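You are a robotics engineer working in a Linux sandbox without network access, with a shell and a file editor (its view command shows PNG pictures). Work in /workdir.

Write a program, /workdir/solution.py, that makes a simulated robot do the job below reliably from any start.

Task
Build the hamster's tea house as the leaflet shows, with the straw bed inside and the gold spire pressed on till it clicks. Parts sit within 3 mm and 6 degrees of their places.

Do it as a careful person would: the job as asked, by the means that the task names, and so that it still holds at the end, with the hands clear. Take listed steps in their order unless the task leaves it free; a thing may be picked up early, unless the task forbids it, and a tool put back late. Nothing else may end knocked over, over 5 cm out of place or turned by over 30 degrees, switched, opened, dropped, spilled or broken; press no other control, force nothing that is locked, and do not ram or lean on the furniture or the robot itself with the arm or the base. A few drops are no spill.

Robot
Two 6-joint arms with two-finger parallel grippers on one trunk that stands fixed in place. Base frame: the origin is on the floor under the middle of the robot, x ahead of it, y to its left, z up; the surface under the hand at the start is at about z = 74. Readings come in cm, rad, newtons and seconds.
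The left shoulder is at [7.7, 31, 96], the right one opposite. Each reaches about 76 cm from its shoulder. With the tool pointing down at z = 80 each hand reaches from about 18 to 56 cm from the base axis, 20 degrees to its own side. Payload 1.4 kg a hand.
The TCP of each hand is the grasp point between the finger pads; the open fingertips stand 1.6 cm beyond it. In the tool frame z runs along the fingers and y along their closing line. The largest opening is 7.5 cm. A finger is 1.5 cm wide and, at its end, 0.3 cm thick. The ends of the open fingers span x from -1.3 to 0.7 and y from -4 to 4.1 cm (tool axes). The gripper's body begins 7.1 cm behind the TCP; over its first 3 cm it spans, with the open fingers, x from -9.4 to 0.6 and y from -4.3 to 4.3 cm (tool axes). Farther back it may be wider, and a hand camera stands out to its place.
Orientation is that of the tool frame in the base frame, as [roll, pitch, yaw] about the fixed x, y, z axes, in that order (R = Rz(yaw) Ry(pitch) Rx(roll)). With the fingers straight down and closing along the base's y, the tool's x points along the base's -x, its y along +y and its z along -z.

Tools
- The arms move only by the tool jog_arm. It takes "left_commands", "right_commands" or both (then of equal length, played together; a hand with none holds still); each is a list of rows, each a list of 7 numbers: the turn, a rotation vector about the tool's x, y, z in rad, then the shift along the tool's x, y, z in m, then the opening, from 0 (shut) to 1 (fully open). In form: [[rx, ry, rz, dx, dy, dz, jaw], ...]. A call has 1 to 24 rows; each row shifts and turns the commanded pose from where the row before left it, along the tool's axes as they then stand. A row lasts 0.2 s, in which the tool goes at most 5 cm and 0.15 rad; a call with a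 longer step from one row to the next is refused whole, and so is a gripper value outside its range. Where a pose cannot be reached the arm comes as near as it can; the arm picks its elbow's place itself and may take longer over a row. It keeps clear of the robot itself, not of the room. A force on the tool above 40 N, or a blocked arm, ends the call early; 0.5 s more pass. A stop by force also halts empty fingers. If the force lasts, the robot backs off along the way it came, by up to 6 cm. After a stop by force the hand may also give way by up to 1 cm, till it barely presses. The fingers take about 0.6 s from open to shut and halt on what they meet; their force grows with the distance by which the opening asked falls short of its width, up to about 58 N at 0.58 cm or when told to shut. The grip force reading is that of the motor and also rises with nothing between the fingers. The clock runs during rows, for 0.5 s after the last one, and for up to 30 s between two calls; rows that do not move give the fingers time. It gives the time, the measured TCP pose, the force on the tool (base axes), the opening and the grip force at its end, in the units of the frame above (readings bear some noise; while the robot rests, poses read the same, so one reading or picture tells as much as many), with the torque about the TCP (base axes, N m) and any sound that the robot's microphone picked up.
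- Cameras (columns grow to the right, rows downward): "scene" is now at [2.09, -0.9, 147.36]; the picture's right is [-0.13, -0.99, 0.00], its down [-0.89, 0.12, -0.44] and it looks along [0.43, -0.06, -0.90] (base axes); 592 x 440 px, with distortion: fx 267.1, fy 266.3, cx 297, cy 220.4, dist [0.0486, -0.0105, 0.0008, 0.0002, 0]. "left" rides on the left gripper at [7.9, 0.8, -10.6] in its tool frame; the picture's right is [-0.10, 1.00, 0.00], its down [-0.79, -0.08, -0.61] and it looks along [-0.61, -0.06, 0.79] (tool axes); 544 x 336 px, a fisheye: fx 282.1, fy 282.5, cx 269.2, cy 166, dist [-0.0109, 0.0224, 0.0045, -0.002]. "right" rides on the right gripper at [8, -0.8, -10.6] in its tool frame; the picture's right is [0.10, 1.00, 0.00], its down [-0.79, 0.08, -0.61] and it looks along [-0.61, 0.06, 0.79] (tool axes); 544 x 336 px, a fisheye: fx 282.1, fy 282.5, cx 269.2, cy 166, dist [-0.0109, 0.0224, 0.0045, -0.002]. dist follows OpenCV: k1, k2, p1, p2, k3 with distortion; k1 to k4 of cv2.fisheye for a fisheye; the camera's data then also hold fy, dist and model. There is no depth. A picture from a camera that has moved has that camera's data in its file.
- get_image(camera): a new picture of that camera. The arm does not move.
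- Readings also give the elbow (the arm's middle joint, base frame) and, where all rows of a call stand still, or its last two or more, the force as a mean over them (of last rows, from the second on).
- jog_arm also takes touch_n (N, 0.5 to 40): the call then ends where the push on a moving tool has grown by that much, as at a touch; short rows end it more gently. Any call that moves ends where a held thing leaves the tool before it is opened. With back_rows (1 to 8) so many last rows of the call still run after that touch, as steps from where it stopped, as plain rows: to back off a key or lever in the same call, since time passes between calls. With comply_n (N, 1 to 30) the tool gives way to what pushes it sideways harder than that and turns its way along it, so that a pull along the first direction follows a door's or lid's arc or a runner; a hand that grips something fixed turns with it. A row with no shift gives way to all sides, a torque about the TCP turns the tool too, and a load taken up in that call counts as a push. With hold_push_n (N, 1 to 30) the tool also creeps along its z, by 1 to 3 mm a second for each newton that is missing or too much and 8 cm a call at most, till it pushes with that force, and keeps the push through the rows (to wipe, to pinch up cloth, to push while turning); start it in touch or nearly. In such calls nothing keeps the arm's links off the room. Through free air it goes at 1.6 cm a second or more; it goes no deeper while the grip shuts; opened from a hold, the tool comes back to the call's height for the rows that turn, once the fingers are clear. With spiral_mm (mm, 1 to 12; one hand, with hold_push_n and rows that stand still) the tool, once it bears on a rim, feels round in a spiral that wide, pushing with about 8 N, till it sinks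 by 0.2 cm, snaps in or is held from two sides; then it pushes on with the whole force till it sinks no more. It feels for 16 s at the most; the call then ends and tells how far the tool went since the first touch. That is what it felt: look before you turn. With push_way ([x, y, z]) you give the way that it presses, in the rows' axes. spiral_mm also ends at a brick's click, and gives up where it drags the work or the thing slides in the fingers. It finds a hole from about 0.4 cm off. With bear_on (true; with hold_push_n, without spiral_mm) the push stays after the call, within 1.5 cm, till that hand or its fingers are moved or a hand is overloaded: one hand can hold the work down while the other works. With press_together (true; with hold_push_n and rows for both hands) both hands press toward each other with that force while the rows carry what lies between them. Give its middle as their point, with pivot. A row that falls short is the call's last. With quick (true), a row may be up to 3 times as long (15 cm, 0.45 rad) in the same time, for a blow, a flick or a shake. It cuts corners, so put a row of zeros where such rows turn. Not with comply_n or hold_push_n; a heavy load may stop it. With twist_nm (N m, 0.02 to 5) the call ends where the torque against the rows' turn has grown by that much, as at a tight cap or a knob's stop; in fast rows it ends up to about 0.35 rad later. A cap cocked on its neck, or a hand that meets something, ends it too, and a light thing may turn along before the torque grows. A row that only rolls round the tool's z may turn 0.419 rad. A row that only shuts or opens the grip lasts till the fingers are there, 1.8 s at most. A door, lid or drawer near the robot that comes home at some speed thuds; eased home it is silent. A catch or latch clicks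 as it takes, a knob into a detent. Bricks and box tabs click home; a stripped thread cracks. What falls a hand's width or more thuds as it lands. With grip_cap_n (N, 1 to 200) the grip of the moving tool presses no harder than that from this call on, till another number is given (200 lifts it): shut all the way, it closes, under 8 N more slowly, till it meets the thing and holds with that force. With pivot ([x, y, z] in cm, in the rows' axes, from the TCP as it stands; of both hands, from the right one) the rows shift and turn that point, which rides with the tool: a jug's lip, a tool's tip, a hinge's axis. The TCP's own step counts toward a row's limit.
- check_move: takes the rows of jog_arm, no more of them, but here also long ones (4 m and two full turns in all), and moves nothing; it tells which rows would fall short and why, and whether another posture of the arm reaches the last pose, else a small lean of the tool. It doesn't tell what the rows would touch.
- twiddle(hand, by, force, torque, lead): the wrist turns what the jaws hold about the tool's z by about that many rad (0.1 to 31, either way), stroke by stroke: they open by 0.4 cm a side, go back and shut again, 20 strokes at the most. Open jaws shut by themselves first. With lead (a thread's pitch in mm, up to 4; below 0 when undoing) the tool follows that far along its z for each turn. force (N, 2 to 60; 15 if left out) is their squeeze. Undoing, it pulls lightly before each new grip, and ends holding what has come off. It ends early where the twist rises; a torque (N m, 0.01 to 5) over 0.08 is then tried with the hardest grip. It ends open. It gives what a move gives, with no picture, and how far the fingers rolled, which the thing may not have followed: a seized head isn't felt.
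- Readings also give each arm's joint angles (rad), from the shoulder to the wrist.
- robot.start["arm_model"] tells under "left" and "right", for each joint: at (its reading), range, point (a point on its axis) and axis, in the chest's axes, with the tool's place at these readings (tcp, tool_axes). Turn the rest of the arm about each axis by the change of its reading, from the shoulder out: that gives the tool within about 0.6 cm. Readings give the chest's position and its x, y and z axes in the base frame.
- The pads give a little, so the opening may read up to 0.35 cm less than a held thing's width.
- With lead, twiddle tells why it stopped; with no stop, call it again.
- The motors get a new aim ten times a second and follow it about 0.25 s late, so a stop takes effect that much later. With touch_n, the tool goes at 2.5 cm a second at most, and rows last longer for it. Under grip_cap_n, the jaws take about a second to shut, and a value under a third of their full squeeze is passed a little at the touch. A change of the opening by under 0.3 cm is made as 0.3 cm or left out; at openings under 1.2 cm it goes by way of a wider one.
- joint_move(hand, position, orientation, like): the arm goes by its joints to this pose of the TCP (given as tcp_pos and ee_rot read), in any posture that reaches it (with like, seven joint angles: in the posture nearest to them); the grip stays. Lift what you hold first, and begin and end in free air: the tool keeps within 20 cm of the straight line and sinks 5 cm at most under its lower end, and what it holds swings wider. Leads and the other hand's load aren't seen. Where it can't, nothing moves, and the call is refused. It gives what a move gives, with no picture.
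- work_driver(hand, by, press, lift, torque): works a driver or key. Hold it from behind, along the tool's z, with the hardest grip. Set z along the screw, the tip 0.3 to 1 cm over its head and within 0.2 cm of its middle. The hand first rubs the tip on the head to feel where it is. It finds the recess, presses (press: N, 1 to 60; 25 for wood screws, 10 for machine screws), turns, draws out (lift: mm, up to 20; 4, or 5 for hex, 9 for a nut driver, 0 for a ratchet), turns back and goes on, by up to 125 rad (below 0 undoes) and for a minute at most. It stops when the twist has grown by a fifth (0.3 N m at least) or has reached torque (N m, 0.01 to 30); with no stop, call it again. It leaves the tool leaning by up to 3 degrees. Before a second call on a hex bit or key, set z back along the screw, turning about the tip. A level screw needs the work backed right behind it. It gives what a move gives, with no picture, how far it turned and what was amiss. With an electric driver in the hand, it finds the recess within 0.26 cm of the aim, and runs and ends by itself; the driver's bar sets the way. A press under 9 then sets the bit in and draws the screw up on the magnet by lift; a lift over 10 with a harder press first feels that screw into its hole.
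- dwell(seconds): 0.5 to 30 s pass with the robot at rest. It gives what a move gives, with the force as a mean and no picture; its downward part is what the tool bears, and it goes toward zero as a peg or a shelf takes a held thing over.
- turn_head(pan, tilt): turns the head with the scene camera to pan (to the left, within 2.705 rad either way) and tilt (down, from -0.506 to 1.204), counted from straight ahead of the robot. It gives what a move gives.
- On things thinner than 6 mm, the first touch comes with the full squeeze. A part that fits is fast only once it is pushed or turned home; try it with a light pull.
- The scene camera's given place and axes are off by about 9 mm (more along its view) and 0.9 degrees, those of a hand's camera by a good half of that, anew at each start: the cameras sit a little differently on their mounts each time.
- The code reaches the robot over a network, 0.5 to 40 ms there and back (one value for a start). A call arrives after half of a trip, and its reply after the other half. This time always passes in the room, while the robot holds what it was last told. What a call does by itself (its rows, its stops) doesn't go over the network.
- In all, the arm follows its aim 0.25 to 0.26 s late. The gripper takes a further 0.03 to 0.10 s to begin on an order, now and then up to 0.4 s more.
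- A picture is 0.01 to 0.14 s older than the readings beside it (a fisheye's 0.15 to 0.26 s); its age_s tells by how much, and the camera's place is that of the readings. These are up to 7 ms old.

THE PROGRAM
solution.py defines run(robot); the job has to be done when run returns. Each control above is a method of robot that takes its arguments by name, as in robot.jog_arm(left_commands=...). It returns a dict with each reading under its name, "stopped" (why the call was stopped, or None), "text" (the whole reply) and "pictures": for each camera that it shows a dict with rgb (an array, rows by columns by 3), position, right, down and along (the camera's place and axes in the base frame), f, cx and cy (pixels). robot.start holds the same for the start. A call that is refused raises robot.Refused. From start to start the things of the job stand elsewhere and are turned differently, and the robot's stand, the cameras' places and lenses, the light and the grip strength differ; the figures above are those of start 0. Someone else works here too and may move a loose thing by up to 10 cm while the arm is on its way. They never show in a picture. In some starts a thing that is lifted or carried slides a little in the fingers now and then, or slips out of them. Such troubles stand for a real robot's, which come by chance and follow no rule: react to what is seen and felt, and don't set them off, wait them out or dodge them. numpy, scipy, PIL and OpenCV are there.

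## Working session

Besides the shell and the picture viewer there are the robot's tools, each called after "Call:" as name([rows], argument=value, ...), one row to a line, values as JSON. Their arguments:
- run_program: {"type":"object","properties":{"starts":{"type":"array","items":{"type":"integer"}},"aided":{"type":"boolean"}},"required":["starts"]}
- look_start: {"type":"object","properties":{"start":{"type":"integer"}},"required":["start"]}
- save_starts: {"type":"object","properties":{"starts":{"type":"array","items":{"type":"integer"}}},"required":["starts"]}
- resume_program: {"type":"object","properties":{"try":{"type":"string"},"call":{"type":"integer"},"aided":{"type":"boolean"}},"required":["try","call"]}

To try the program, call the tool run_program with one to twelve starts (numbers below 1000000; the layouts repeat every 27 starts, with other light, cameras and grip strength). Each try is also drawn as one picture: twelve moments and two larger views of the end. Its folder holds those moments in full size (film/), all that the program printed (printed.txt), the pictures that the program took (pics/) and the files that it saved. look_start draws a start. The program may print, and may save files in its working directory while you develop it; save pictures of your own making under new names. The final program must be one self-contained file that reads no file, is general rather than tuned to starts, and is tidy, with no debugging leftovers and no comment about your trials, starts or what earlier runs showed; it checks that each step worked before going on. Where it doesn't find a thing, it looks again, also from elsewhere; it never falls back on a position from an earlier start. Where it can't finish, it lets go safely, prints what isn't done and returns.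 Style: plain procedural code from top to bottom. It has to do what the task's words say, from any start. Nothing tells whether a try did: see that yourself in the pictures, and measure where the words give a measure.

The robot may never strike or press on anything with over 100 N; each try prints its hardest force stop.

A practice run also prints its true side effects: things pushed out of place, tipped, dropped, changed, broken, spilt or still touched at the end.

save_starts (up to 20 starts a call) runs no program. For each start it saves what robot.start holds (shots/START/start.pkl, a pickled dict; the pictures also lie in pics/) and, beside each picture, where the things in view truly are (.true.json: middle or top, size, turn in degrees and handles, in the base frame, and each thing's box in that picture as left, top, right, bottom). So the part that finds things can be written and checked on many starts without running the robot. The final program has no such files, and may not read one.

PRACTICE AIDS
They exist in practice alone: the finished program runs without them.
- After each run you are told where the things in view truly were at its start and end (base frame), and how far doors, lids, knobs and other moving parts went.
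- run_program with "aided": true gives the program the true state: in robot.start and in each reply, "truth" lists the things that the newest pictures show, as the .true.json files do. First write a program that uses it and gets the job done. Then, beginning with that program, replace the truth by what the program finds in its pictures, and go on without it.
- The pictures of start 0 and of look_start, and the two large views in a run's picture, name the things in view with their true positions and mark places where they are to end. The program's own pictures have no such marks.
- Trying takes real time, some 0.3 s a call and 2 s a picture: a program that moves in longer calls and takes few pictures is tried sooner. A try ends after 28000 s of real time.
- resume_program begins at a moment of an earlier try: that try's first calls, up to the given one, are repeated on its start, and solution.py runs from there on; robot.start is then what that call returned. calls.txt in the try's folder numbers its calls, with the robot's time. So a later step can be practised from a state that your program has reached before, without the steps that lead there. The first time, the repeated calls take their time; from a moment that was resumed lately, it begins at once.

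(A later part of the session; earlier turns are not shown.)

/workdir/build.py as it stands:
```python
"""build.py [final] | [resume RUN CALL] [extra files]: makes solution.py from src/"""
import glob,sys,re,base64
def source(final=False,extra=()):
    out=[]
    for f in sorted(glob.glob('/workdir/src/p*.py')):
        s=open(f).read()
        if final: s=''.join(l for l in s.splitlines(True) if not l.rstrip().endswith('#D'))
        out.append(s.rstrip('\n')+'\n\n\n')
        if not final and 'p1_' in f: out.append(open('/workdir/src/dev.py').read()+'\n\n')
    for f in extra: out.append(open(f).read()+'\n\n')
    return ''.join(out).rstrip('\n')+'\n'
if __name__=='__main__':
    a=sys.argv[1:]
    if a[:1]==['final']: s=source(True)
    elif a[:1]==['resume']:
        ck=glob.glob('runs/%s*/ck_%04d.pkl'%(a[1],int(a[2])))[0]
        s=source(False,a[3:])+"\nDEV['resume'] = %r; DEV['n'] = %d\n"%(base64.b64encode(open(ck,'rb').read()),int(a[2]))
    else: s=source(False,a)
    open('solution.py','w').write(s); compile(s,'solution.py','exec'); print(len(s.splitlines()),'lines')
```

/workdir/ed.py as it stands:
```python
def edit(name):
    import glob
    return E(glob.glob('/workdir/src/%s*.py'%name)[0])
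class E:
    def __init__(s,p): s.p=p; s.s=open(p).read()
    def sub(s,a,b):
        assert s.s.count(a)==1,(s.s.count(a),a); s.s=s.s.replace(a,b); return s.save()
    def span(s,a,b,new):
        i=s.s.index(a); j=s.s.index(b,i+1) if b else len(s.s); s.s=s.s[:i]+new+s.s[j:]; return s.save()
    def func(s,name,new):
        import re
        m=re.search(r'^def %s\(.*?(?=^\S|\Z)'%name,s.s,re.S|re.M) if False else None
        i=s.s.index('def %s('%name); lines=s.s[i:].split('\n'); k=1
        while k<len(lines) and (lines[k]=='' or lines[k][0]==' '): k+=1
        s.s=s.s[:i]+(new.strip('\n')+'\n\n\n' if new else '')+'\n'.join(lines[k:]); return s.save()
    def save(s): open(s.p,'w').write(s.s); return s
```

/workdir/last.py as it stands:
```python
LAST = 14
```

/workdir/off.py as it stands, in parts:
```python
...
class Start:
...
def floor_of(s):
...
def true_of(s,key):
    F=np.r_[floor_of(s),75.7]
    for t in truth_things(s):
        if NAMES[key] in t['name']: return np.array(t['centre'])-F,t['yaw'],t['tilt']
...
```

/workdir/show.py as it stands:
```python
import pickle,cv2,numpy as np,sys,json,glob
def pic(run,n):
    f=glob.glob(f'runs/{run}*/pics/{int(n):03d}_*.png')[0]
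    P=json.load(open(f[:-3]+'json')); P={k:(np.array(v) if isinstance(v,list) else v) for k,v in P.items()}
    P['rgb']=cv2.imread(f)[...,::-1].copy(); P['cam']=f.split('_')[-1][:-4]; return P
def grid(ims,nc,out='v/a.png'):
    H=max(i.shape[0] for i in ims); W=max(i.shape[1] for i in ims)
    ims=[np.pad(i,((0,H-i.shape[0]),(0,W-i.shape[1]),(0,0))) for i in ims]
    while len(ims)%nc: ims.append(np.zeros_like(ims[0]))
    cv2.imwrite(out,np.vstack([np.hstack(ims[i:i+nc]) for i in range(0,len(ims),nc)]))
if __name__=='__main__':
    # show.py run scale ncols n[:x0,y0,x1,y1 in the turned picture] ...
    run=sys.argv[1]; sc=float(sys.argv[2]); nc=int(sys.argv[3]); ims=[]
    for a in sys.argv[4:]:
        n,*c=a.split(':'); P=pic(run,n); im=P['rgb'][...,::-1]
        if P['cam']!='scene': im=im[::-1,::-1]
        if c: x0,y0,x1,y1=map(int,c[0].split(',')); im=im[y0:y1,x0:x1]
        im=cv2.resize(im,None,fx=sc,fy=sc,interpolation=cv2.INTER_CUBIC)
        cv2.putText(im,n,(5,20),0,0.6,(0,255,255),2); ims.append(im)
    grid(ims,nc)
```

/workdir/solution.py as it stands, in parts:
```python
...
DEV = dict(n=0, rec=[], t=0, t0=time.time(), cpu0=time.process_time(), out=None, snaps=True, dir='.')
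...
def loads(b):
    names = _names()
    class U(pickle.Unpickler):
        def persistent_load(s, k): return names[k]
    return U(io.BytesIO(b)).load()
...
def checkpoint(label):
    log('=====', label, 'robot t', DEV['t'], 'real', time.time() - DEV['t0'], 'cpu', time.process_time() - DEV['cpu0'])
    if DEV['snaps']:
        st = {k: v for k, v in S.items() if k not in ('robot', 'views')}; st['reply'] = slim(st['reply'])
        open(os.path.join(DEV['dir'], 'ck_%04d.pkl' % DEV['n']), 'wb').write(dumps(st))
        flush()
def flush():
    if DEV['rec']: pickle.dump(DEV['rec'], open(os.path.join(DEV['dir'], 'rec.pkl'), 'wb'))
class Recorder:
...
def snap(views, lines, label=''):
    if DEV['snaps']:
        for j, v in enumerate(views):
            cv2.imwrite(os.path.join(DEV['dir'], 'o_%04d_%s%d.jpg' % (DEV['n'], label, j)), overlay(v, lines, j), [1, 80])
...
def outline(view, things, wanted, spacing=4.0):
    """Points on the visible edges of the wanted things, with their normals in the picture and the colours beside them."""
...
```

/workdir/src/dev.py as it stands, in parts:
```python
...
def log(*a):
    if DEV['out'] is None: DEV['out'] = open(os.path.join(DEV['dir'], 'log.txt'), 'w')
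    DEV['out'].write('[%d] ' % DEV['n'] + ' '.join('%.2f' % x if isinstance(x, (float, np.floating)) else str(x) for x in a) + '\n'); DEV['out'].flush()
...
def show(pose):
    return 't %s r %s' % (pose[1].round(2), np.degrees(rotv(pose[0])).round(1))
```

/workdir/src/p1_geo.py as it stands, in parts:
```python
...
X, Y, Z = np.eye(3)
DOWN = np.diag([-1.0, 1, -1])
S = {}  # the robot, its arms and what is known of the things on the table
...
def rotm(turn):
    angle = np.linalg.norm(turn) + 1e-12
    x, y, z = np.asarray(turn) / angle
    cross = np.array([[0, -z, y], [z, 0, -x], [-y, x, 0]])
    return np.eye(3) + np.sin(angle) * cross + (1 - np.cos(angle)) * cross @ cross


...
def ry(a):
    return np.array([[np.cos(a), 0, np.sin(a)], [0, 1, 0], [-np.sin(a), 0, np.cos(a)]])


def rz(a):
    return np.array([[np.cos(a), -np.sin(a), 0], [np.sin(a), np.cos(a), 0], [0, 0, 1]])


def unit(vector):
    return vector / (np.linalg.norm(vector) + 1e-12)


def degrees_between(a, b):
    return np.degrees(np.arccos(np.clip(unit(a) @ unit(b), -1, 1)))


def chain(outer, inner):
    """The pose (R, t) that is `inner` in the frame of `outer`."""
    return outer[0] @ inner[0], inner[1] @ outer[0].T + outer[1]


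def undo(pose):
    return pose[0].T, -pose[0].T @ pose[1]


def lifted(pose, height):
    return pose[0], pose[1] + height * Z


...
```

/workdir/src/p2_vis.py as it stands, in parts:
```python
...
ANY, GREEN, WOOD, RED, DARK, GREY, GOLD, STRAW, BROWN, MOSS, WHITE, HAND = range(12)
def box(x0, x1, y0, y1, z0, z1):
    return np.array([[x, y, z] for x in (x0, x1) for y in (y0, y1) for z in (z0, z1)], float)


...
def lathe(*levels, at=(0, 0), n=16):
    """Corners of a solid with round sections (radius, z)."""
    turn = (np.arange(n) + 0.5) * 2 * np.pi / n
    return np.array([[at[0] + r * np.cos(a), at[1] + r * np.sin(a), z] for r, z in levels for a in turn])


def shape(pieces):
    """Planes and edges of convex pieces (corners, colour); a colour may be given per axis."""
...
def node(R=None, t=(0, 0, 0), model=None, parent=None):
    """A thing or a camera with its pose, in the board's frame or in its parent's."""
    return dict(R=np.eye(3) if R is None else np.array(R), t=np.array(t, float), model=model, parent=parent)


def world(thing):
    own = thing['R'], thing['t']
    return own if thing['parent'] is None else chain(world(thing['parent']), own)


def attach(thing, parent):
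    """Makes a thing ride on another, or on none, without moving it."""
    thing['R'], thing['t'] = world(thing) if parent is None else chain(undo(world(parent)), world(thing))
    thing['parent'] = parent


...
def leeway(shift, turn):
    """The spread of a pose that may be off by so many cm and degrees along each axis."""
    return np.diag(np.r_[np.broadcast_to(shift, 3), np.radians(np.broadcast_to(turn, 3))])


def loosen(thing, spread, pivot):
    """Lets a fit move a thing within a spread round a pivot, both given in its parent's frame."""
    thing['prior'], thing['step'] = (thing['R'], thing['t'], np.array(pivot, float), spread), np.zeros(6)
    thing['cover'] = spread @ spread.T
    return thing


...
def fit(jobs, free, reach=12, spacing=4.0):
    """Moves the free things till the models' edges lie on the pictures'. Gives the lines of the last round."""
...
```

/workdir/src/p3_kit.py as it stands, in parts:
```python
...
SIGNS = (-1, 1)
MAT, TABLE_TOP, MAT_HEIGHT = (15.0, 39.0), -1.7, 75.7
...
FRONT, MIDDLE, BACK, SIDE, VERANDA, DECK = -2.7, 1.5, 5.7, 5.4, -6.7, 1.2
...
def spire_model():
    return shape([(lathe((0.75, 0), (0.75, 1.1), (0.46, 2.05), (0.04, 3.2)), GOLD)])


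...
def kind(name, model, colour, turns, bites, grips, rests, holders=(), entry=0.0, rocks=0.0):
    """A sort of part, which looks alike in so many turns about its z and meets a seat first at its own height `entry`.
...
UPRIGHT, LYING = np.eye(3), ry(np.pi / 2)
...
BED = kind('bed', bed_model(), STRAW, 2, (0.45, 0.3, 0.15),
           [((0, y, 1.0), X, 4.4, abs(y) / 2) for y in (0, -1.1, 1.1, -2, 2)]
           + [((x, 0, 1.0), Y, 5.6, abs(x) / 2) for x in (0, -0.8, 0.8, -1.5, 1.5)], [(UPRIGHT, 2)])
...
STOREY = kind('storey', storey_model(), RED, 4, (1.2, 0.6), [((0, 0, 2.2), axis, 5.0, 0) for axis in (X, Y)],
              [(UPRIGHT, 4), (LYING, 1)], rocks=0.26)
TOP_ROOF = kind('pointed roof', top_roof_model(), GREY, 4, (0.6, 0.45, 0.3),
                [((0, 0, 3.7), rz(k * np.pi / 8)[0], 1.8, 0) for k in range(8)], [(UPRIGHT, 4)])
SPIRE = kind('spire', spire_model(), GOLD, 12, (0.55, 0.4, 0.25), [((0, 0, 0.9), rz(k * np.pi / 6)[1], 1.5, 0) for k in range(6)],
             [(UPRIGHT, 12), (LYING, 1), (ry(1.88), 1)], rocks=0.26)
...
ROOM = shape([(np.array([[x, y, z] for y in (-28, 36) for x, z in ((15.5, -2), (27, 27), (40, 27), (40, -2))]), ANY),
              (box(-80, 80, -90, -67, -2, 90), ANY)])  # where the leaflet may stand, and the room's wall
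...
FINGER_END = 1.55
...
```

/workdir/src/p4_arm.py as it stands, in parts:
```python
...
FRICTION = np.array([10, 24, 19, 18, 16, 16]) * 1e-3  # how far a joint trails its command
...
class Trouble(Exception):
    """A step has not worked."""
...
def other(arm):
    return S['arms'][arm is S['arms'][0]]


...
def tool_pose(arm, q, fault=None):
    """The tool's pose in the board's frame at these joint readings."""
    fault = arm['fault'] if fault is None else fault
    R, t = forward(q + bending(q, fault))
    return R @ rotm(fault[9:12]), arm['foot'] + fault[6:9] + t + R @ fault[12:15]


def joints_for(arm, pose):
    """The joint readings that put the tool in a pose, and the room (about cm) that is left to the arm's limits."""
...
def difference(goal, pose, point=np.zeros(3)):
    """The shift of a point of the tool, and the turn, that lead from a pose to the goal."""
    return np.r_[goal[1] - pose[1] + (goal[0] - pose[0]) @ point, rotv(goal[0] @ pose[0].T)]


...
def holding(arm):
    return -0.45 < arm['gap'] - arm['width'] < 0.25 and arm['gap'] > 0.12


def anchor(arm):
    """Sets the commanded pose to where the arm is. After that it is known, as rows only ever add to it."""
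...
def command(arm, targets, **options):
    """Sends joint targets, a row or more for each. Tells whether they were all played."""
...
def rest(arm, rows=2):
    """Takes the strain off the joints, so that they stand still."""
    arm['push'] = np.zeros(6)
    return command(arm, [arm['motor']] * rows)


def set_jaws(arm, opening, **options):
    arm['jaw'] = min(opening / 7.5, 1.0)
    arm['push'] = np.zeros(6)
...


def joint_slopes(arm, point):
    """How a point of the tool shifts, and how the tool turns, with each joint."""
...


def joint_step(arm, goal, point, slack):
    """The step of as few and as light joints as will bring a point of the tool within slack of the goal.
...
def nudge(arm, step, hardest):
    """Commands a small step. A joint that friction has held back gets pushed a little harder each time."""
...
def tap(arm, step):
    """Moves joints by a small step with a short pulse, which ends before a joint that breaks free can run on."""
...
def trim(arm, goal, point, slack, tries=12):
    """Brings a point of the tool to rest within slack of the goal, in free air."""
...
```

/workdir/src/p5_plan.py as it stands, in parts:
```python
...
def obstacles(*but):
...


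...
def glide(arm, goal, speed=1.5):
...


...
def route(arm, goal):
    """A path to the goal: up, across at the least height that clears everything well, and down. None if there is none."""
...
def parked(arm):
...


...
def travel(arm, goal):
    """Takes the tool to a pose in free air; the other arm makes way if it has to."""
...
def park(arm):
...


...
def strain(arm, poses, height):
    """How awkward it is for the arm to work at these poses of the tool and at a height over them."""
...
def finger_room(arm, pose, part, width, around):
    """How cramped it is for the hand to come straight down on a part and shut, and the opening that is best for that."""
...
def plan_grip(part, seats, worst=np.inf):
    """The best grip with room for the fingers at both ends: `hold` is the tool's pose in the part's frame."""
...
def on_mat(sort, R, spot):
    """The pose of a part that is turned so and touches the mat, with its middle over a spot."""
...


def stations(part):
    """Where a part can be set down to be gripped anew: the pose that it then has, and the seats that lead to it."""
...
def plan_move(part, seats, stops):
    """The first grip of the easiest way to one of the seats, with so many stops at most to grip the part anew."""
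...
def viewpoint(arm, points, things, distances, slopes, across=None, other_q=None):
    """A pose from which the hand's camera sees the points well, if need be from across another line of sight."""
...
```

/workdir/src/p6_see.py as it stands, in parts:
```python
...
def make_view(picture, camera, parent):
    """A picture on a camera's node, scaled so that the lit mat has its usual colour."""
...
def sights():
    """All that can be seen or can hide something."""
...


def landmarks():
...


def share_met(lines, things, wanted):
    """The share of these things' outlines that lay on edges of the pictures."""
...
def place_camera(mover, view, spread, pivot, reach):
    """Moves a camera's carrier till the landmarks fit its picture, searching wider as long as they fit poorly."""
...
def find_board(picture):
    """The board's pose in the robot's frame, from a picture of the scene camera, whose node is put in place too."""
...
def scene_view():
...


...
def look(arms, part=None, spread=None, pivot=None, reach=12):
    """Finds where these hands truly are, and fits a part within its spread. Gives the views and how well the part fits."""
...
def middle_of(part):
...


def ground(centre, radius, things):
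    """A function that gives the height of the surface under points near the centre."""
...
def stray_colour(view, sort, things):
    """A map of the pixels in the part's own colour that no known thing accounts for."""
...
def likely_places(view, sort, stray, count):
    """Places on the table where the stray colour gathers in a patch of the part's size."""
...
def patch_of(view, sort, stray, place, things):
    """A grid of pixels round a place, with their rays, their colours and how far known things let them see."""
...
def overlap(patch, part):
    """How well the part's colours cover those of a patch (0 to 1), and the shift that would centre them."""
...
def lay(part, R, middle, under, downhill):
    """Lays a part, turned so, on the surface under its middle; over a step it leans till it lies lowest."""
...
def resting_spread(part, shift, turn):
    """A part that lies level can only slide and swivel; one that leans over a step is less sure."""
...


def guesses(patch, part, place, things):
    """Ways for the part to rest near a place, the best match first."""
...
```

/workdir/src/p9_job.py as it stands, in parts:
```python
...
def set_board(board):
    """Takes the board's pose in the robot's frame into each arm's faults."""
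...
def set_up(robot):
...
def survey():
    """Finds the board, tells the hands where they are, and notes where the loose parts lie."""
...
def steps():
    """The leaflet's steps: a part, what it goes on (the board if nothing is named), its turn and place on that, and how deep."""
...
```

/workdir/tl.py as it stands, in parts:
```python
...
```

```bash
cd /workdir && cat > /tmp/e.py <<'EOF'
import sys; sys.path.insert(0,'/workdir')
from ed import edit
e=edit('p3')
e.sub("holders=[(np.eye(3), np.array(at, float), 1.0) for at in holders]","holders=[(np.eye(3), np.array(at, float)) for at in holders]")
e.sub("def kind(name, model, colour, turns, bites, grips, rests, holders=(), entry=0.0, rocks=0.0):","def kind(name, model, colour, turns, bites, grips, rests, holders=(), entry=0.0, rocks=0.0):")
e.span("SPIRE = kind(","PLATFORM =",'''SPIRE = kind('spire', spire_model(), GOLD, 12, (0.55, 0.4, 0.25),
             [((0, 0, 0.9), rz(k * np.pi / 6)[1], 1.5, 0) for k in range(6)] + [((0, 0, 1.6), Z, 3.2, 5)],
             [(UPRIGHT, 12), (LYING, 1), (ry(1.88), 1)], rocks=0.26)

TABLE = shape([(box(-19, 62, -70, 60, -5, TABLE_TOP), ANY)])
ROOM_WALL = shape([(box(-80, 80, -90, -67, -2, 90), ANY)])
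LEAFLET = shape([(np.array([[x + k, y, z] for y in (-21.2, 21.2) for x, z in ((0, 0), (15.1, 26)) for k in (0, 0.3)]), WHITE)])
HOUSE = shape([(box(FRONT - 1, BACK + 1, -SIDE - 1, SIDE + 1, 0, 18), ANY), (box(-7, MIDDLE + 6.9, -8.1, 8.1, 0, 9.6), ANY)])
''')
e.sub("def finger_model(",'''def leaflet_space(half):
    """The space that the leaning leaflet and its stand take up."""
    return shape([(np.array([[x, y, z] for y in (-half, half) for x, z in ((-0.6, 0), (14.5, 27), (25, 27), (25, 0))]), ANY)])


def finger_model(''')

e=edit('p5')
e.sub("costs = first[numbers] + strain(arm, poses_there, seat[2] + 2.5)","costs = first[numbers] + strain(arm, poses_there, seat[2] + HOVER) + 0.8 * seat[3]")
e.sub("def strain(arm, poses, height):","HOVER = 2.0  # how high a part is held over the mouth of its seat while the cameras look\n\n\ndef strain(arm, poses, height):")
e.sub('''    q, spare = joints_for(arm, poses)
    spare = np.minimum(spare, joints_for(arm, lifted(poses, height))[1])
''','''    q, spare = joints_for(arm, poses)
    spare = np.minimum(spare, joints_for(arm, lifted(poses, height))[1] + 0.35)
''')
e.sub("(lean < 70)","(lean < 78)")
e.func('seats_at','''
def seats_at(sort, pose, depth, drop=0.0):
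    """A seat is a pose to let the part go in, how deep it has gone in by then, and how far it has yet to slide down.
    These are all that look alike."""
    return [(pose[0] @ rz(2 * np.pi * k / sort['turns']), pose[1] + drop * Z, depth - drop, drop) for k in range(sort['turns'])]
''')
e.sub('''    for R, t, depth in sort['holders']:''','''    for R, t in sort['holders']:''')
e.sub("seats_at(sort, (R, t), depth)))","seats_at(sort, (R, t), 1.0)))")
e.sub("seats += [(*on_mat(sort, R @ ry(tilt), spot), 0) for R, _, _ in seats[:sort['turns']]]","seats += [(*on_mat(sort, seat[0] @ ry(tilt), spot), 0, 0) for seat in seats[:sort['turns']]]")

e=edit('p6')
e.func('place_camera','''
def fit_widening(mover, views, wanted, spread, pivot, reach, spacing, widths=(1, 1.6, 2.5, 4)):
    """Moves a thing, or a camera's carrier, till the wanted things fit the pictures, searching wider while they fit poorly."""
    things, start, best = sights(), (mover['R'], mover['t']), (-1, None)
    for wider in widths:
        mover['R'], mover['t'] = start
        loosen(mover, wider * spread, pivot)
        share = share_met(fit([(view, things, wanted) for view in views], [mover], min(int(wider * reach), 70), spacing), things, wanted)
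        log('    widen', len(wanted), wider, reach, share, mover['step'])  #D
        if share > best[0] + 0.07:
            best = share, dict(mover)
        if share > 0.6:
            break
    mover.update(best[1])
    return best[0]
''')
e.sub("share = place_camera(camera, view, leeway(1.2, 1.2), np.zeros(3), 8)","share = fit_widening(camera, [view], landmarks(), leeway(1.2, 1.2), np.zeros(3), 8, 5)")
e.sub("view['share'] = place_camera(arm['tool'], view, spread, arm['tool']['t'], int(np.clip(1.5 * blur, 8, 50)))",
      "view['share'] = fit_widening(arm['tool'], [view], landmarks(), spread, arm['tool']['t'], np.clip(1.5 * blur, 8, 50), 5)")
e.sub("        fit([(view, things, [part]) for view in views], [loosen(part, spread, pivot)], reach, 3.0)\n",
      "        fit_widening(part, views, [part], spread, pivot, reach, 3, (1, 2.5))\n")
e.sub("spread @ part['step'] * [1, 1, 1, 57, 57, 57]","part['prior'][3] @ part['step'] * [1, 1, 1, 57, 57, 57]")
e.sub("def hand_view(arm):",'''def find_leaflet(view):
    """The space to keep out of behind the mat: the leaflet's if that shows, else all where it might stand."""
    leaflet = node(t=(19.5, 0, TABLE_TOP), model=LEAFLET)
    things = sights() + [leaflet]
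    lines = fit([(view, things, [leaflet])], [loosen(leaflet, leeway((3, 5, 0.01), (0.1, 0.1, 8)), leaflet['t'])], 40, 3)
    log('leaflet', share_met(lines, things, [leaflet]), show(world(leaflet)))  #D
    if share_met(lines, things, [leaflet]) > 0.35:
        return node(*world(leaflet), leaflet_space(22.5))
    return node(t=(15.5, 0, TABLE_TOP), model=leaflet_space(36))


def hand_view(arm):''')
e.func('find_in','''
def find_in(view, part):
    """Looks for a part all over a picture and leaves it at the best match. Tells how good that is (0 to 1)."""
    sort, things = part['kind'], [thing for thing in sights() if thing is not part]
    solid = [thing for thing in S['things'] if thing is not part and thing['parent'] is None]
    stray, before = stray_colour(view, sort, things), dict(part)
    best = 0.0, part['R'], part['t']
    for place in likely_places(view, sort, stray, 3):
        patch = patch_of(view, sort, stray, place, things)
        for first, part['R'], part['t'] in [(overlap(patch, before)[0], *world(before))] + guesses(patch, part, place, solid)[:4]:
            if first > 0.2 and first > 0.6 * best[0]:
                loosen(part, resting_spread(part, 0.5, 8), middle_of(part))
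                reach = int(np.clip(view['lens']['f'] / np.linalg.norm(place - patch['eye']), 6, 16))
                lines = fit([(view, things + [part], [part])], [part], reach, 2.5)
                merit = (overlap(patch, part)[0] + share_met(lines, things + [part], [part])) / 2
                log('    guess', sort['name'], place, first, merit, show(world(part)))  #D
                if merit > best[0]:
                    best = merit, part['R'], part['t']
    merit, part['R'], part['t'] = best
    if sort is STOREY:  # its ends look alike: the top is where it was before, or else where toppling off the mat takes it
        outward = unit(part['t'] - np.clip(part['t'], (4 - MAT[0], 4 - MAT[1], -9), (MAT[0] - 4, MAT[1] - 4, 9)))
        if part['R'][:, 2] @ (before['R'][:, 2] + 0.5 * outward) < 0:
            part['R'], part['t'] = chain(world(part), (DOWN, 2 * sort['middle']))
    log('find', sort['name'], merit, show(world(part)))  #D
    return merit
''')
EOF
python3 /tmp/e.py
cat > src/p7_pick.py <<'EOF'
# ---------------------------------------------------------------- picking up

def spot(view, part, least=0.4):
    """Takes a part's place from a picture, if it shows there."""
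    before = part['R'], part['t']
    if find_in(view, part) > least:
        part['fixed'], part['lost'] = False, False
        return True
    part['R'], part['t'] = before
    return False


def glance(part, point):
    """Looks for a part with the camera of a hand that can see this point of the table."""
    for arm in sorted(S['arms'], key=lambda arm: -arm['side'] * point[1]):
        pose = viewpoint(arm, point + lathe((2, 0.5), n=6), obstacles(part), (24, 28, 33), (75, 60, 45))
        if pose is not None and route(arm, pose) is not None:
            travel(arm, pose)
            set_jaws(arm, 7.5)
            return spot(look([arm])[0][0], part, 0.45)
    return False


def locate(part):
    """Finds a part anew: the head's camera gives a hint, and the hands' cameras search the table from there."""
    for arm in S['arms']:
        park(arm)
    hint = middle_of(part)
    if spot(scene_view(), part, 0.15) and glance(part, middle_of(part)):
        return
    points = [np.array([x, y, 0.0]) for x in (-12, 11) for y in (-42, -26, -9, 9, 26, 42)]
    for point in [hint * [1, 1, 0]] + sorted(points, key=lambda point: np.linalg.norm(point - hint)):
        if glance(part, point):
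            return
    part['lost'] = True
    raise Trouble('the %s is nowhere to be seen' % part['kind']['name'])


def recheck(arm, part, thorough):
    """Looks at a part from the hand over it, and all round it if it is not quite there. Tells whether it is to be seen."""
    if part['fixed']:
        views, share = look([arm], part, leeway((0.08, 0.15, 0.03), (1, 3, 2)), part['t'] + 0.5 * Z)
        return share > 0.3 or spot(views[0], part)
    views, share = look([arm], part, resting_spread(part, 0.3, 4), middle_of(part))
    return share > 0.5 and not thorough or spot(views[0], part)


def nearest_turn(part, hold, pose):
    """Renames the part's like sides so that the hold comes nearest to a pose of the tool. Gives the hold's pose."""
    turns = part['kind']['turns']
    part['R'] = max((part['R'] @ rz(2 * np.pi * k / turns) for k in range(turns)), key=lambda R: np.trace(R @ hold[0] @ pose[0].T))
    return chain(world(part), hold)


def approach(part, seats):
    """Brings a hand close over the part and looks, till the part lies as the grip was planned for."""
    for attempt in range(6):
        if part['lost']:
            locate(part)
        plan = plan_move(part, seats, 2)
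        if plan is None:
            part['lost'] = not part['fixed']
            raise Trouble('there is no way to grip the ' + part['kind']['name'])
        arm, planned = plan['arm'], chain(world(part), plan['hold'])
        log('plan', arm['name'], plan['cost'], 'open', plan['opening'], 'lean', degrees_between(planned[0][:, 2], -Z), show(planned), 'to', show(plan['seat']), plan['seat'][2:])  #D
        part['failures'].append((arm, planned[0]))
        travel(arm, lifted(planned, 4))
        set_jaws(arm, plan['opening'])
        for height in (1.0 + FINGER_END, 0):
            part['lost'] = not recheck(arm, part, height > 0 and attempt == 0)
            pose = nearest_turn(part, plan['hold'], planned)
            moved = difference(pose, planned, FINGER_END * Z)
            if part['lost'] or np.linalg.norm(moved[:3]) > 0.7 or np.linalg.norm(moved[3:]) > 0.15:
                break
            if not height:
                return plan
            glide(arm, lifted(pose, 1.8), 1.0)
        part['failures'].pop()
    raise Trouble('the %s does not lie still' % part['kind']['name'])


def grasp(part, plan):
    """Goes down on the part and shuts the fingers, which square it up between them."""
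    arm, goal = plan['arm'], chain(world(part), plan['hold'])
    trim(arm, lifted(goal, 1.5), FINGER_END * Z, (0.15, 0.5, 2, 2))
    glide(arm, lifted(goal, 0.4), 0.7)
    trim(arm, goal, FINGER_END * Z, (0.1, 0.1, 1.5, 1.5))
    log('grasp miss', difference(goal, world(arm['tool']), FINGER_END * Z))  #D
    arm['width'] = plan['width']
    set_jaws(arm, 0, grip_cap_n=20 if part['kind'] is BED else 35)
    log('gap', arm['gap'], 'force', S['reply'][arm['name'] + '_grip_force'])  #D
    if not holding(arm):
        raise Trouble('the fingers have missed the ' + part['kind']['name'])
    part['from'] = (*world(part), part['fixed'])
    attach(part, arm['tool'])
    point = part['R'] @ plan['point'] + part['t']
    part['R'] = rotm(np.cross(part['R'] @ plan['hold'][0][:, 1], Y)) @ part['R']
    part['t'] = point * [1, 0, 1] - part['R'] @ plan['point']
    arm['held'], part['fixed'] = part, False


def pick(part, seats):
    """Takes a part up. Gives the arm and the seat that it is bound for, which may be one on the way."""
    plan = approach(part, seats)
    arm = plan['arm']
    grasp(part, plan)
    glide(arm, lifted(world(arm['tool']), 3.5), 0.5)
    return arm, plan['seat']
EOF
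cat > src/p8_place.py <<'EOF'
# ---------------------------------------------------------------- putting in place

SHOULDER = np.eye(6)[1]
STIFFNESS = np.array([80, 80, 80, 10, 10, 10]) * 100.0  # N cm per rad


def over(arm, seat, height=0.0):
    """The tool's pose that has the held part at this height over the seat."""
    return chain(lifted(seat, height), undo((arm['held']['R'], arm['held']['t'])))


def lead_point(arm):
    """The point of the held part that meets the seat first, in the tool's frame."""
    return arm['held']['R'] @ arm['held']['kind']['entry'] + arm['held']['t']


def height_over(arm, seat):
    return -difference(over(arm, seat), world(arm['tool']), lead_point(arm))[2]


def seat_for(arm, seats):
    """The seat that is easiest to reach with the part as it is held, or None."""
    part = arm['held']
    costs = [strain(arm, over(arm, seat), seat[2] + HOVER) + 0.8 * seat[3] for seat in seats]
    for k in np.argsort(costs)[:40]:
        there = node(*seats[k][:2], part['model'])
        if costs[k] < np.inf and finger_room(arm, over(arm, seats[k]), there, arm['width'], obstacles(part))[0] < np.inf:
            return seats[k]
    return None


def watch(arm, seat):
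    """Brings the other hand to where its camera sees the held part go into the seat, across the holder's own view."""
    part, watcher = arm['held'], other(arm)
    sort = part['kind']
    poses = [over(arm, seat, height) for height in (0, seat[2] + HOVER)]
    entry = seat[1] + sort['entry'] + seat[2] * Z
    points = entry + np.array([[x, y, z] for x in SIGNS for y in SIGNS for z in (0.3, 1.5)]) * [sort['span'], sort['span'], 1]
    pose = viewpoint(watcher, points, obstacles(part) + arm['fingers'] + arm['body'], (24, 28, 33, 39), (35, 25, 45, 55),
                     entry - world(arm['eye'])[1], [joints_for(arm, pose)[0] for pose in poses])
    log('watch', pose and show(pose))  #D
    if pose is None:
        return [arm]
    travel(watcher, pose)
    return [arm, watcher]


def look_at_load(arms, scale):
    """Finds how the part sits between the pads, where it may have slid or swivelled."""
    part = arms[0]['held']
    spread = leeway((0.2, 0.04, 0.2), (0.8, 4, 3 if part['kind'] is TOP_ROOF else 0.8))
    return look(arms, part, scale * spread, Z, 4 + 8 * scale)[0]


def line_up(arms, seat):
    """Brings the held part just over its seat, as the cameras see it, on the arc by which the shoulder will lower it."""
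    arm = arms[0]
    slack = np.array([0.06, 0.2, 1.0, np.clip(4 / arm['held']['kind']['span'], 0.6, 2)])
    for turn in range(6):
        q, point = joints_for(arm, over(arm, seat, seat[2] - 0.05))[0], lead_point(arm)
        rate = difference(tool_pose(arm, q + 1e-3 * SHOULDER), tool_pose(arm, q), point)[2] * 1e3
        goal = tool_pose(arm, q + 0.5 / rate * SHOULDER)
        log('line up', turn, difference(goal, world(arm['tool']), point) * [1, 1, 1, 57, 57, 57])  #D
        if turn == 0:
            glide(arm, lifted(goal, 0.3), 0.8)
        elif not joint_step(arm, goal, point, 1.5 * slack).any():
            return
        trim(arm, goal, point, slack * [1, 1, 1.3, 1] if turn else slack * [1.6, 1, 0.7, 1])
        look_at_load(arms, 0.4)


def lower(arm, seat):
    """Lets the held part down, by small taps till it has entered the seat and then with a light push.
    Gives the height at which it has come to rest."""
    point, stick = lead_point(arm), arm['stick'].copy()
    stalled, least = 0, np.inf
    while stalled < 6:
        height = height_over(arm, seat)
        stalled, least = stalled + 1 if height > least - 0.03 else 0, min(least, height)
        log('  lower', height, difference(over(arm, seat), world(arm['tool']), point) * [1, 1, 1, 57, 57, 57], 'F', S['reply'][arm['name'] + '_contact_force'])  #D
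        if height < 0.03:
            break
        if height > seat[2] - 0.25:
            tap(arm, joint_step(arm, over(arm, seat, height - 0.14), point, (0.04, 0.05, 2, 2)))
        else:
            goal = over(arm, seat, max(height - (0.35 if height > seat[2] - 0.8 or height < 1 else 0.8), -0.15))
            nudge(arm, joint_step(arm, goal, point, (0.15, 0.1, 1.5, 1.5)), 2.0)
    arm['stick'] = stick
    return height


def press(arm, seat):
    """Pushes the held part straight down, harder and harder. Tells whether it has clicked."""
    set_jaws(arm, 0, grip_cap_n=200)
    for force in range(6, 48, 4):
        if 'click' in S['heard']:
            break
        torque = -force * joint_slopes(arm, lead_point(arm))[2]
        going = command(arm, [arm['motor'] + torque / STIFFNESS + np.clip(torque / STIFFNESS, -FRICTION, FRICTION)] * 3)
        log('  press', force, height_over(arm, seat), difference(over(arm, seat), world(arm['tool']), lead_point(arm)) * [1, 1, 1, 57, 57, 57], 'F', S['reply'][arm['name'] + '_contact_force'])  #D
        if not going:
            break
    rest(arm)
    return 'click' in S['heard']


def insert(arms, seat):
    """Lines the held part up and lowers it. Where it catches on the rim, it is lifted and tried a little to the side."""
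    arm, S['heard'] = arms[0], ''
    for aside in [np.zeros(3)] * 2 + list(lathe((0.1, 0), n=6)[[0, 3, 1, 4, 2, 5]]):
        aimed = (seat[0], seat[1] + aside, *seat[2:])
        line_up(arms, aimed)
        lower(arm, aimed)
        look_at_load(arms, 0.4)
        height = height_over(arm, seat)
        log('lowered', height, difference(seat, world(arm['held'])) * [1, 1, 1, 57, 57, 57])  #D
        if press(arm, seat) if arm['held']['kind'] is SPIRE and height < seat[2] - 0.12 else height < max(0.18, 0.1 * seat[2]):
            return
        glide(arm, lifted(world(arm['tool']), seat[2] + 1 - height), 0.5)
        look_at_load(arms, 1)
    raise Trouble('the %s does not go in' % arm['held']['kind']['name'])


def let_go(arm):
    """Opens the fingers and takes the hand straight up."""
    part, arm['held'] = arm['held'], None
    rest(arm)
    if part is not None:
        attach(part, None)
    set_jaws(arm, max(arm['gap'], arm['width']) + 1.2)
    glide(arm, lifted(world(arm['tool']), 4), 0.8)


def set_down(arm, seat):
    """Puts the held part on the mat."""
    part = arm['held']
    look_at_load([arm], 1)
    glide(arm, over(arm, seat, 0.8), 0.8)
    trim(arm, over(arm, seat, 0.5), lead_point(arm), (0.3, 0.2, 1.5, 3))
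    lower(arm, seat)
    let_go(arm)
    if not recheck(arm, part, True):
        raise Trouble('the %s has rolled away' % part['kind']['name'])


def place(arm, seat, base):
    """Takes the held part to a seat, which is on the board or on a base, and sees that it stays there."""
    part = arm['held']
    travel(arm, over(arm, seat, seat[2] + HOVER))
    if not seat[2]:
        return set_down(arm, seat)
    arms = watch(arm, seat)
    views = look_at_load(arms, 1)
    if base is not None:
        on_base = chain(undo(world(base)), seat)
        fit_widening(base, views, [base], leeway((0.1, 0.1, 0.05), (0.5, 0.5, 1)), base['t'], 6, 3, (1,))
        seat = (*chain(world(base), on_base), *seat[2:])
    insert(arms, seat)
    let_go(arm)
    part['R'], part['t'] = home = lifted(seat, -seat[3])
    share = look(arms, part, leeway(0.12, 1.5), home[1])[1]
    miss = difference(home, world(part))
    log('placed', share, miss * [1, 1, 1, 57, 57, 57])  #D
    part['fixed'] = share > 0.2
    if share < 0.2 or np.linalg.norm(miss[:3]) > 0.3:
        raise Trouble('the %s has not stayed in its place' % part['kind']['name'])
EOF
cat > /tmp/e.py <<'EOF'
import sys; sys.path.insert(0,'/workdir')
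from ed import edit
e=edit('p9')
e.sub("kind=sort, fixed=at is not None, failures=[])","kind=sort, fixed=at is not None, lost=at is None, failures=[])")
e.sub("    S['room'] = [node(model=TABLE), node(model=ROOM)]\n","")
e.sub("gain={}, scene=node(),","gain={}, scene=node(), room=[node(model=TABLE), node(model=ROOM_WALL)],")
e.sub('''    for name in ('wide_roof', 'top_roof', 'storey', 'bed', 'spire'):
        spot(view, S['parts'][name][0])
''','''    S['room'].append(find_leaflet(view))
    for name in ('wide_roof', 'top_roof', 'storey', 'bed', 'spire'):
        spot(view, S['parts'][name][0])
''')
e.span("    todo += [(parts['paper'][0]","    todo += [(rail,",'''    todo += [(wall, None, np.pi / 2, (MIDDLE, y, DECK), 7.2) for wall, y in zip(parts['windows'], (-SIDE, SIDE))]
    todo += [(parts['doorway'][0], None, 0, (FRONT, 0, DECK), 7.2), (parts['paper'][0], None, 0, (BACK, 0, DECK), 7.2)]
''')
e.span("def install(",None,'''def resting_places(part):
    return [seat for _, seats in stations(part) for seat in seats]


def recover(part):
    """After a step has gone wrong: draws the hands up, and gives up a part that is no longer between the fingers."""
    for arm in S['arms']:
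        if not arm['anchored']:
            anchor(arm)
        if arm['held'] is not None and holding(arm):
            glide(arm, lifted(world(arm['tool']), 2), 0.8)
        elif arm['held'] is not None or arm['jaw'] == 0:
            fell = arm['held'] is not None
            let_go(arm)
            if fell:
                near = np.linalg.norm((part['t'] - part['from'][1])[:2]) < 1
                part['R'], part['t'], part['fixed'] = part['from'] if near else (*on_mat(part['kind'], part['R'], part['t'] * [1, 1, 0]), False)
                part['lost'] = not near


def bring(part, seats, base=None):
    """Brings a part to one of the seats, by way of others where it has to be gripped anew."""
    setbacks = 0
    for _ in range(14):
        try:
            arm = next((arm for arm in S['arms'] if arm['held'] is part), None)
            if arm is None:
                arm, seat = pick(part, seats)
            else:
                look_at_load([arm], 1)
                seat = (setbacks % 2 and seat_for(arm, seats)) or seat_for(arm, resting_places(part)) or seat
            arrived = any(seat is one for one in seats)
            place(arm, seat, base if arrived else None)
            part['failures'] = []
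            if arrived:
                return
        except Trouble as trouble:
            log('TROUBLE', trouble)  #D
            setbacks += 1
            if setbacks > 7:
                raise
            recover(part)
    raise Trouble('the %s cannot be brought to its place' % part['kind']['name'])


def clear_the_way(part):
    """Moves a loose part to a free place now, if the house will stand in the way of gripping it."""
    if part['lost'] or part['kind'] is SPIRE:
        locate(part)
    S['room'].append(node(model=HOUSE))
    hemmed_in = plan_grip(part, resting_places(part), 12) is None
    S['room'].pop()
    log('hemmed in', part['kind']['name'], hemmed_in)  #D
    if hemmed_in:
        bring(part, resting_places(part))


def install(part, base, yaw, at, depth):
    """A wall can be let go before it is quite down, as it slides the rest of the way in its grooves."""
    pose = chain(world(base or node()), (rz(yaw), np.array(at, float)))
    drops = (0, 0.6, 1.2, 2, 3, 4.5) if depth > 5 else (0,)
    bring(part, [seat for drop in drops for seat in seats_at(part['kind'], pose, depth, drop)], base)


def run(robot):
    cv2.setNumThreads(1)
    set_up(robot)
    survey()
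    for name in ('spire', 'storey', 'top_roof'):
        clear_the_way(S['parts'][name][0])
    for step in steps():
        install(*step)
''')
EOF
python3 /tmp/e.py
cat > lay.py <<'EOF'
from off import *
def stage(s):
    """sets up layout s from the truth; the spire's direction comes from the scene picture"""
    r=Start(s); set_up(r); F=floor_of(s)
    b=find_board(r.start['pictures']['scene']); v=make_view(r.start['pictures']['scene'],'scene',S['scene'])
    set_board((np.eye(3),np.r_[F,75.7]))
    for arm in S['arms']:
        arm['q']=arm['motor']=joints_for(arm,parked(arm))[0]; arm['tool']['R'],arm['tool']['t']=parked(arm)
    S['room'].append(find_leaflet(v))
    out={}
    for k in('wide_roof','top_roof','storey','bed','spire'):
        p=S['parts'][k][0]; T=None
        for s2 in (s%27,s%27+27):
            if s2<40 and T is None: T=true_of(s2,k)
        if T is None: out[k]=None; continue
        c,yaw,tilt=T; sort=p['kind']; solid=[t for t in S['things'] if t is not p]; p['lost']=False
        under=ground(c,2*sort['radius']+1,solid[:1]); ring=lathe((0.8*sort['radius'],0)); slope=under(c+ring)@ring
        downhill=-unit(slope)*(np.linalg.norm(slope)>sort['radius'])*(tilt>3)
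        face=min((f for f,_ in sort['rests']),key=lambda f:abs(degrees_between(Z@f,Z)-tilt))
        lay(p,rz(np.radians(yaw))@face,c,under,downhill); out[k]=(c.round(1),round(yaw),round(tilt),round(degrees_between(p['R'][:,2],Z)))
        if k=='spire':
            old=world(p); m=find_in(v,p)
            if m<0.2 or np.linalg.norm(middle_of(p)-c)>1.5: p['R'],p['t']=old; out[k]+=('?',)
    return F,out
EOF
cat > t8.py <<'EOF'
from lay import *
def desc(part,plan): return '%s%d/%d'%(plan['arm']['name'][0],degrees_between((world(part)[0]@plan['hold'][0])[:,2],-Z),degrees_between((plan['seat'][0]@plan['hold'][0])[:,2],-Z))+('d%.1f'%plan['seat'][3] if plan['seat'][3] else '')+('L' if plan['width']==3.2 else '')
def bring(part,seats,base=None):
    global o
    t0=time.time(); o+=' '
    for hop in range(4):
        plan=plan_move(part,seats,2)
        if plan is None: o+='%s:NONE'%part['kind']['name'][:4]; break
        o+=desc(part,plan); R,t=plan['seat'][:2]
        if 0.9<R[2,2]<.99: R=rotm(np.cross(R[:,2],Z)/np.sin(.26)*.26)@R; t=t*[1,1,0]
        part['R'],part['t']=R,t
        if any(plan['seat'] is x for x in seats): break
        o+='(%.0f)>'%plan['cost']
    if plan and plan['cost']>6: o+='(%.0f)'%plan['cost']
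    if time.time()-t0>3: o+='[%ds]'%(time.time()-t0)
    if seats[0][2]: part['R'],part['t']=seats[0][:2]
import off; off.bring=bring; off.locate=lambda p:None
for s in map(int,sys.argv[1:]):
    F,out=stage(s); o='%2d F%s %s'%(s,F,out['spire'] and out['spire'][-1]=='?' and '?' or '')
    for name in ('spire','storey','top_roof'):
        if out[name]: clear_the_way(S['parts'][name][0])
    o+=' |'
    for k in range(15): install(*steps()[k])
    print(o,flush=True)
EOF
(timeout 560 python3 t8.py 0 2 6 10 13 > /tmp/a.txt 2>&1 &) ; timeout 560 python3 t8.py 18 19 9 8 21 2>&1 | tail -20; cat /tmp/a.txt
```

```text
Traceback (most recent call last):
  File "/workdir/t8.py", line 21, in <module>
    if out[name]: clear_the_way(S['parts'][name][0])
                  ~~~~~~~~~~~~~^^^^^^^^^^^^^^^^^^^^^
  File "sol", line 1888, in clear_the_way
  File "/workdir/t8.py", line 16, in bring
    if seats[0][2]: part['R'],part['t']=seats[0][:2]
       ~~~~~^^^
IndexError: list index out of range
```

```bash
cd /workdir && cat /tmp/a.txt; ps aux | grep t8 | head; grep -n "def stations" -A24 src/p5_plan.py
```

```text
Traceback (most recent call last):
  File "/workdir/t8.py", line 21, in <module>
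    if out[name]: clear_the_way(S['parts'][name][0])
                  ~~~~~~~~~~~~~^^^^^^^^^^^^^^^^^^^^^
  File "sol", line 1888, in clear_the_way
  File "/workdir/t8.py", line 16, in bring
    if seats[0][2]: part['R'],part['t']=seats[0][:2]
       ~~~~~^^^
IndexError: list index out of range
agent     4105  0.0  0.0   4320  2656 ?        S    02:42   0:00 grep t8
239:def stations(part):
240-    """Where a part can be set down to be gripped anew: the pose that it then has, and the seats that lead to it."""
241-    sort, found = part['kind'], []
242-    others = [thing for thing in S['things'] if thing is not part and thing is not part.get('for') and thing['parent'] is None]
243-    for R, t in sort['holders']:
244-        if clearance(sort['skin'] + t, 0 * sort['skin'][:, 0], others[2:]).min() > 0.3:
245-            found.append(((R, t), seats_at(sort, (R, t), 1.0)))
246-    if found and world(part)[0][2, 2] > 0.9:
247-        return found
248-    under, disc = ground(np.zeros(3), 42, others), lathe(*[(r, 0) for r in np.linspace(0.3, sort['radius'] + 0.7, 8)], n=32)
249-    spots = [np.array([x, y, 0.0]) for x in np.arange(-12, 13, 4) for y in np.arange(-36, 37, 4)]
250-    spots = [spot for spot in spots if np.abs(under(np.clip(spot + disc, -42, 42))).max() < 0.1]
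251-    spots.sort(key=lambda spot: abs(abs(spot[1]) - 14) + 0.5 * abs(spot[0] + 6))
252-    for spot in spots[:8] + spots[8:32:4]:
253-        for face, turns in sort['rests'][:2]:
254-            for yaw in np.arange(0, 2 * np.pi / turns - 0.01, np.pi / 4):
255-                pose = on_mat(sort, rz(yaw) @ face, spot)
256-                seats = seats_at(sort, pose, 0)
257-                for tilt in (-sort['rocks'], sort['rocks']) if face is UPRIGHT and sort['rocks'] else ():
258-                    seats += [(*on_mat(sort, seat[0] @ ry(tilt), spot), 0, 0) for seat in seats[:sort['turns']]]
259-                found.append((pose, seats))
260-    return found
261-
262-
263-def plan_move(part, seats, stops):
```

```bash
cd /workdir && cat > /tmp/e.py <<'EOF'
import sys; sys.path.insert(0,'/workdir')
from ed import edit
e=edit('p9')
e.func('clear_the_way','''
def clear_the_way(part):
    """Moves a loose part to a free place now, if the house will stand in the way of gripping it."""
    if part['lost'] or part['kind'] is SPIRE:
        locate(part)
    S['room'].append(node(model=HOUSE))
    hemmed_in = plan_grip(part, seats_at(part['kind'], world(part), 0)[:1], 16) is None
    S['room'].pop()
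    log('hemmed in', part['kind']['name'], hemmed_in)  #D
    if hemmed_in and resting_places(part):
        bring(part, resting_places(part))
''')
EOF
python3 /tmp/e.py
(timeout 560 python3 t8.py 0 2 6 10 13 > /tmp/a.txt 2>&1 &) ; timeout 560 python3 t8.py 18 19 9 8 21 2>&1 | tail -20; sleep 5; cat /tmp/a.txt
```

```text
18 F[42.3, -4.0]  r22/22 | r0/0 l37/37 l22/22 l15/15 l15/15 r30/30 l15/15 l15/15 l37/37 r15/15 r15/15 r15/15 r15/15 r15/15 l22/52(7)>r15/15[18s]
19 F[47.3, -4.0]  spir:NONE[370s] | r30/30 l30/30(3)>r15/15 l30/30 l30/30 l22/22 r37/37 l22/22 l22/22 l45/45d1.2 r15/15 r15/15 r22/22 r22/22 r22/22 spir:NONE[55s]
 9 F[47.3, -9.0]  | r22/22 l30/30(3)>r15/15 l37/37 l37/37 l22/22 r30/30 l30/30 l30/30 l15/15(4)>r30/30 r15/15 r15/15 r22/22 r26/15 r15/15 r19/37(13)>r22/52(7)>r22/22[79s]
 0 F[37.3, -4.0] ? | l15/15 l22/22 l15/15 l15/15 l15/15 r22/22 l15/15 l15/15 l22/22 r15/15 r15/15 r15/15 r0/0 r15/15 r52/37(6)[10s]
 2 F[52.3, 6.0]  | l16/7 l37/37 l30/30 l30/30 l37/37 l37/37 l22/22 l22/22 l15/15(15)>l59/59d1.2(10)[3s] r30/30 r15/15 r45/45 r39/45 l30/30 l30/30
 6 F[37.3, -9.0] ? | bed:NONE[50s] r37/37 l22/22 l15/15 l15/15 r15/15 l15/15 l15/15 l30/30 r15/15 r15/15 r15/15 r15/15 r15/15 r10/7(12)>r45/30(7)>r7/7[108s]
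```

```bash
cd /workdir && pkill -f t8.py; cat > x2.py <<'EOF'
def run(robot):
    robot = Recorder(robot); cv2.setNumThreads(1); done = []
    try:
        if DEV.get('resume'):
            S.update(loads(base64.b64decode(DEV['resume']))); S['robot'] = robot
        else:
            set_up(robot); survey(); S['next'] = 0; checkpoint('surveyed')
            for name in ('spire', 'storey', 'top_roof'): clear_the_way(S['parts'][name][0])
        for k, step in list(enumerate(steps()))[S['next']:LAST]:
            S['next'] = k
            if k in SKIP: continue
            checkpoint('step %d %s' % (k, step[0]['kind']['name']))
            install(*step); done.append(k)
        S['next'] = LAST
        for arm in S['arms']: park(arm)
        view = scene_view(); snap([view], outline(view, sights(), S['things'], 3), 'end')
    except Exception: log(traceback.format_exc()); print(traceback.format_exc()[-400:])
    checkpoint('end'); flush(); print('done', done)
EOF
echo "LAST = 15; SKIP = (5, 6, 9, 10)" > last.py; python3 build.py x2.py last.py; python3 -m pyflakes solution.py 2>&1 | head
```

```text
1928 lines
python3.13: No module named pyflakes
```

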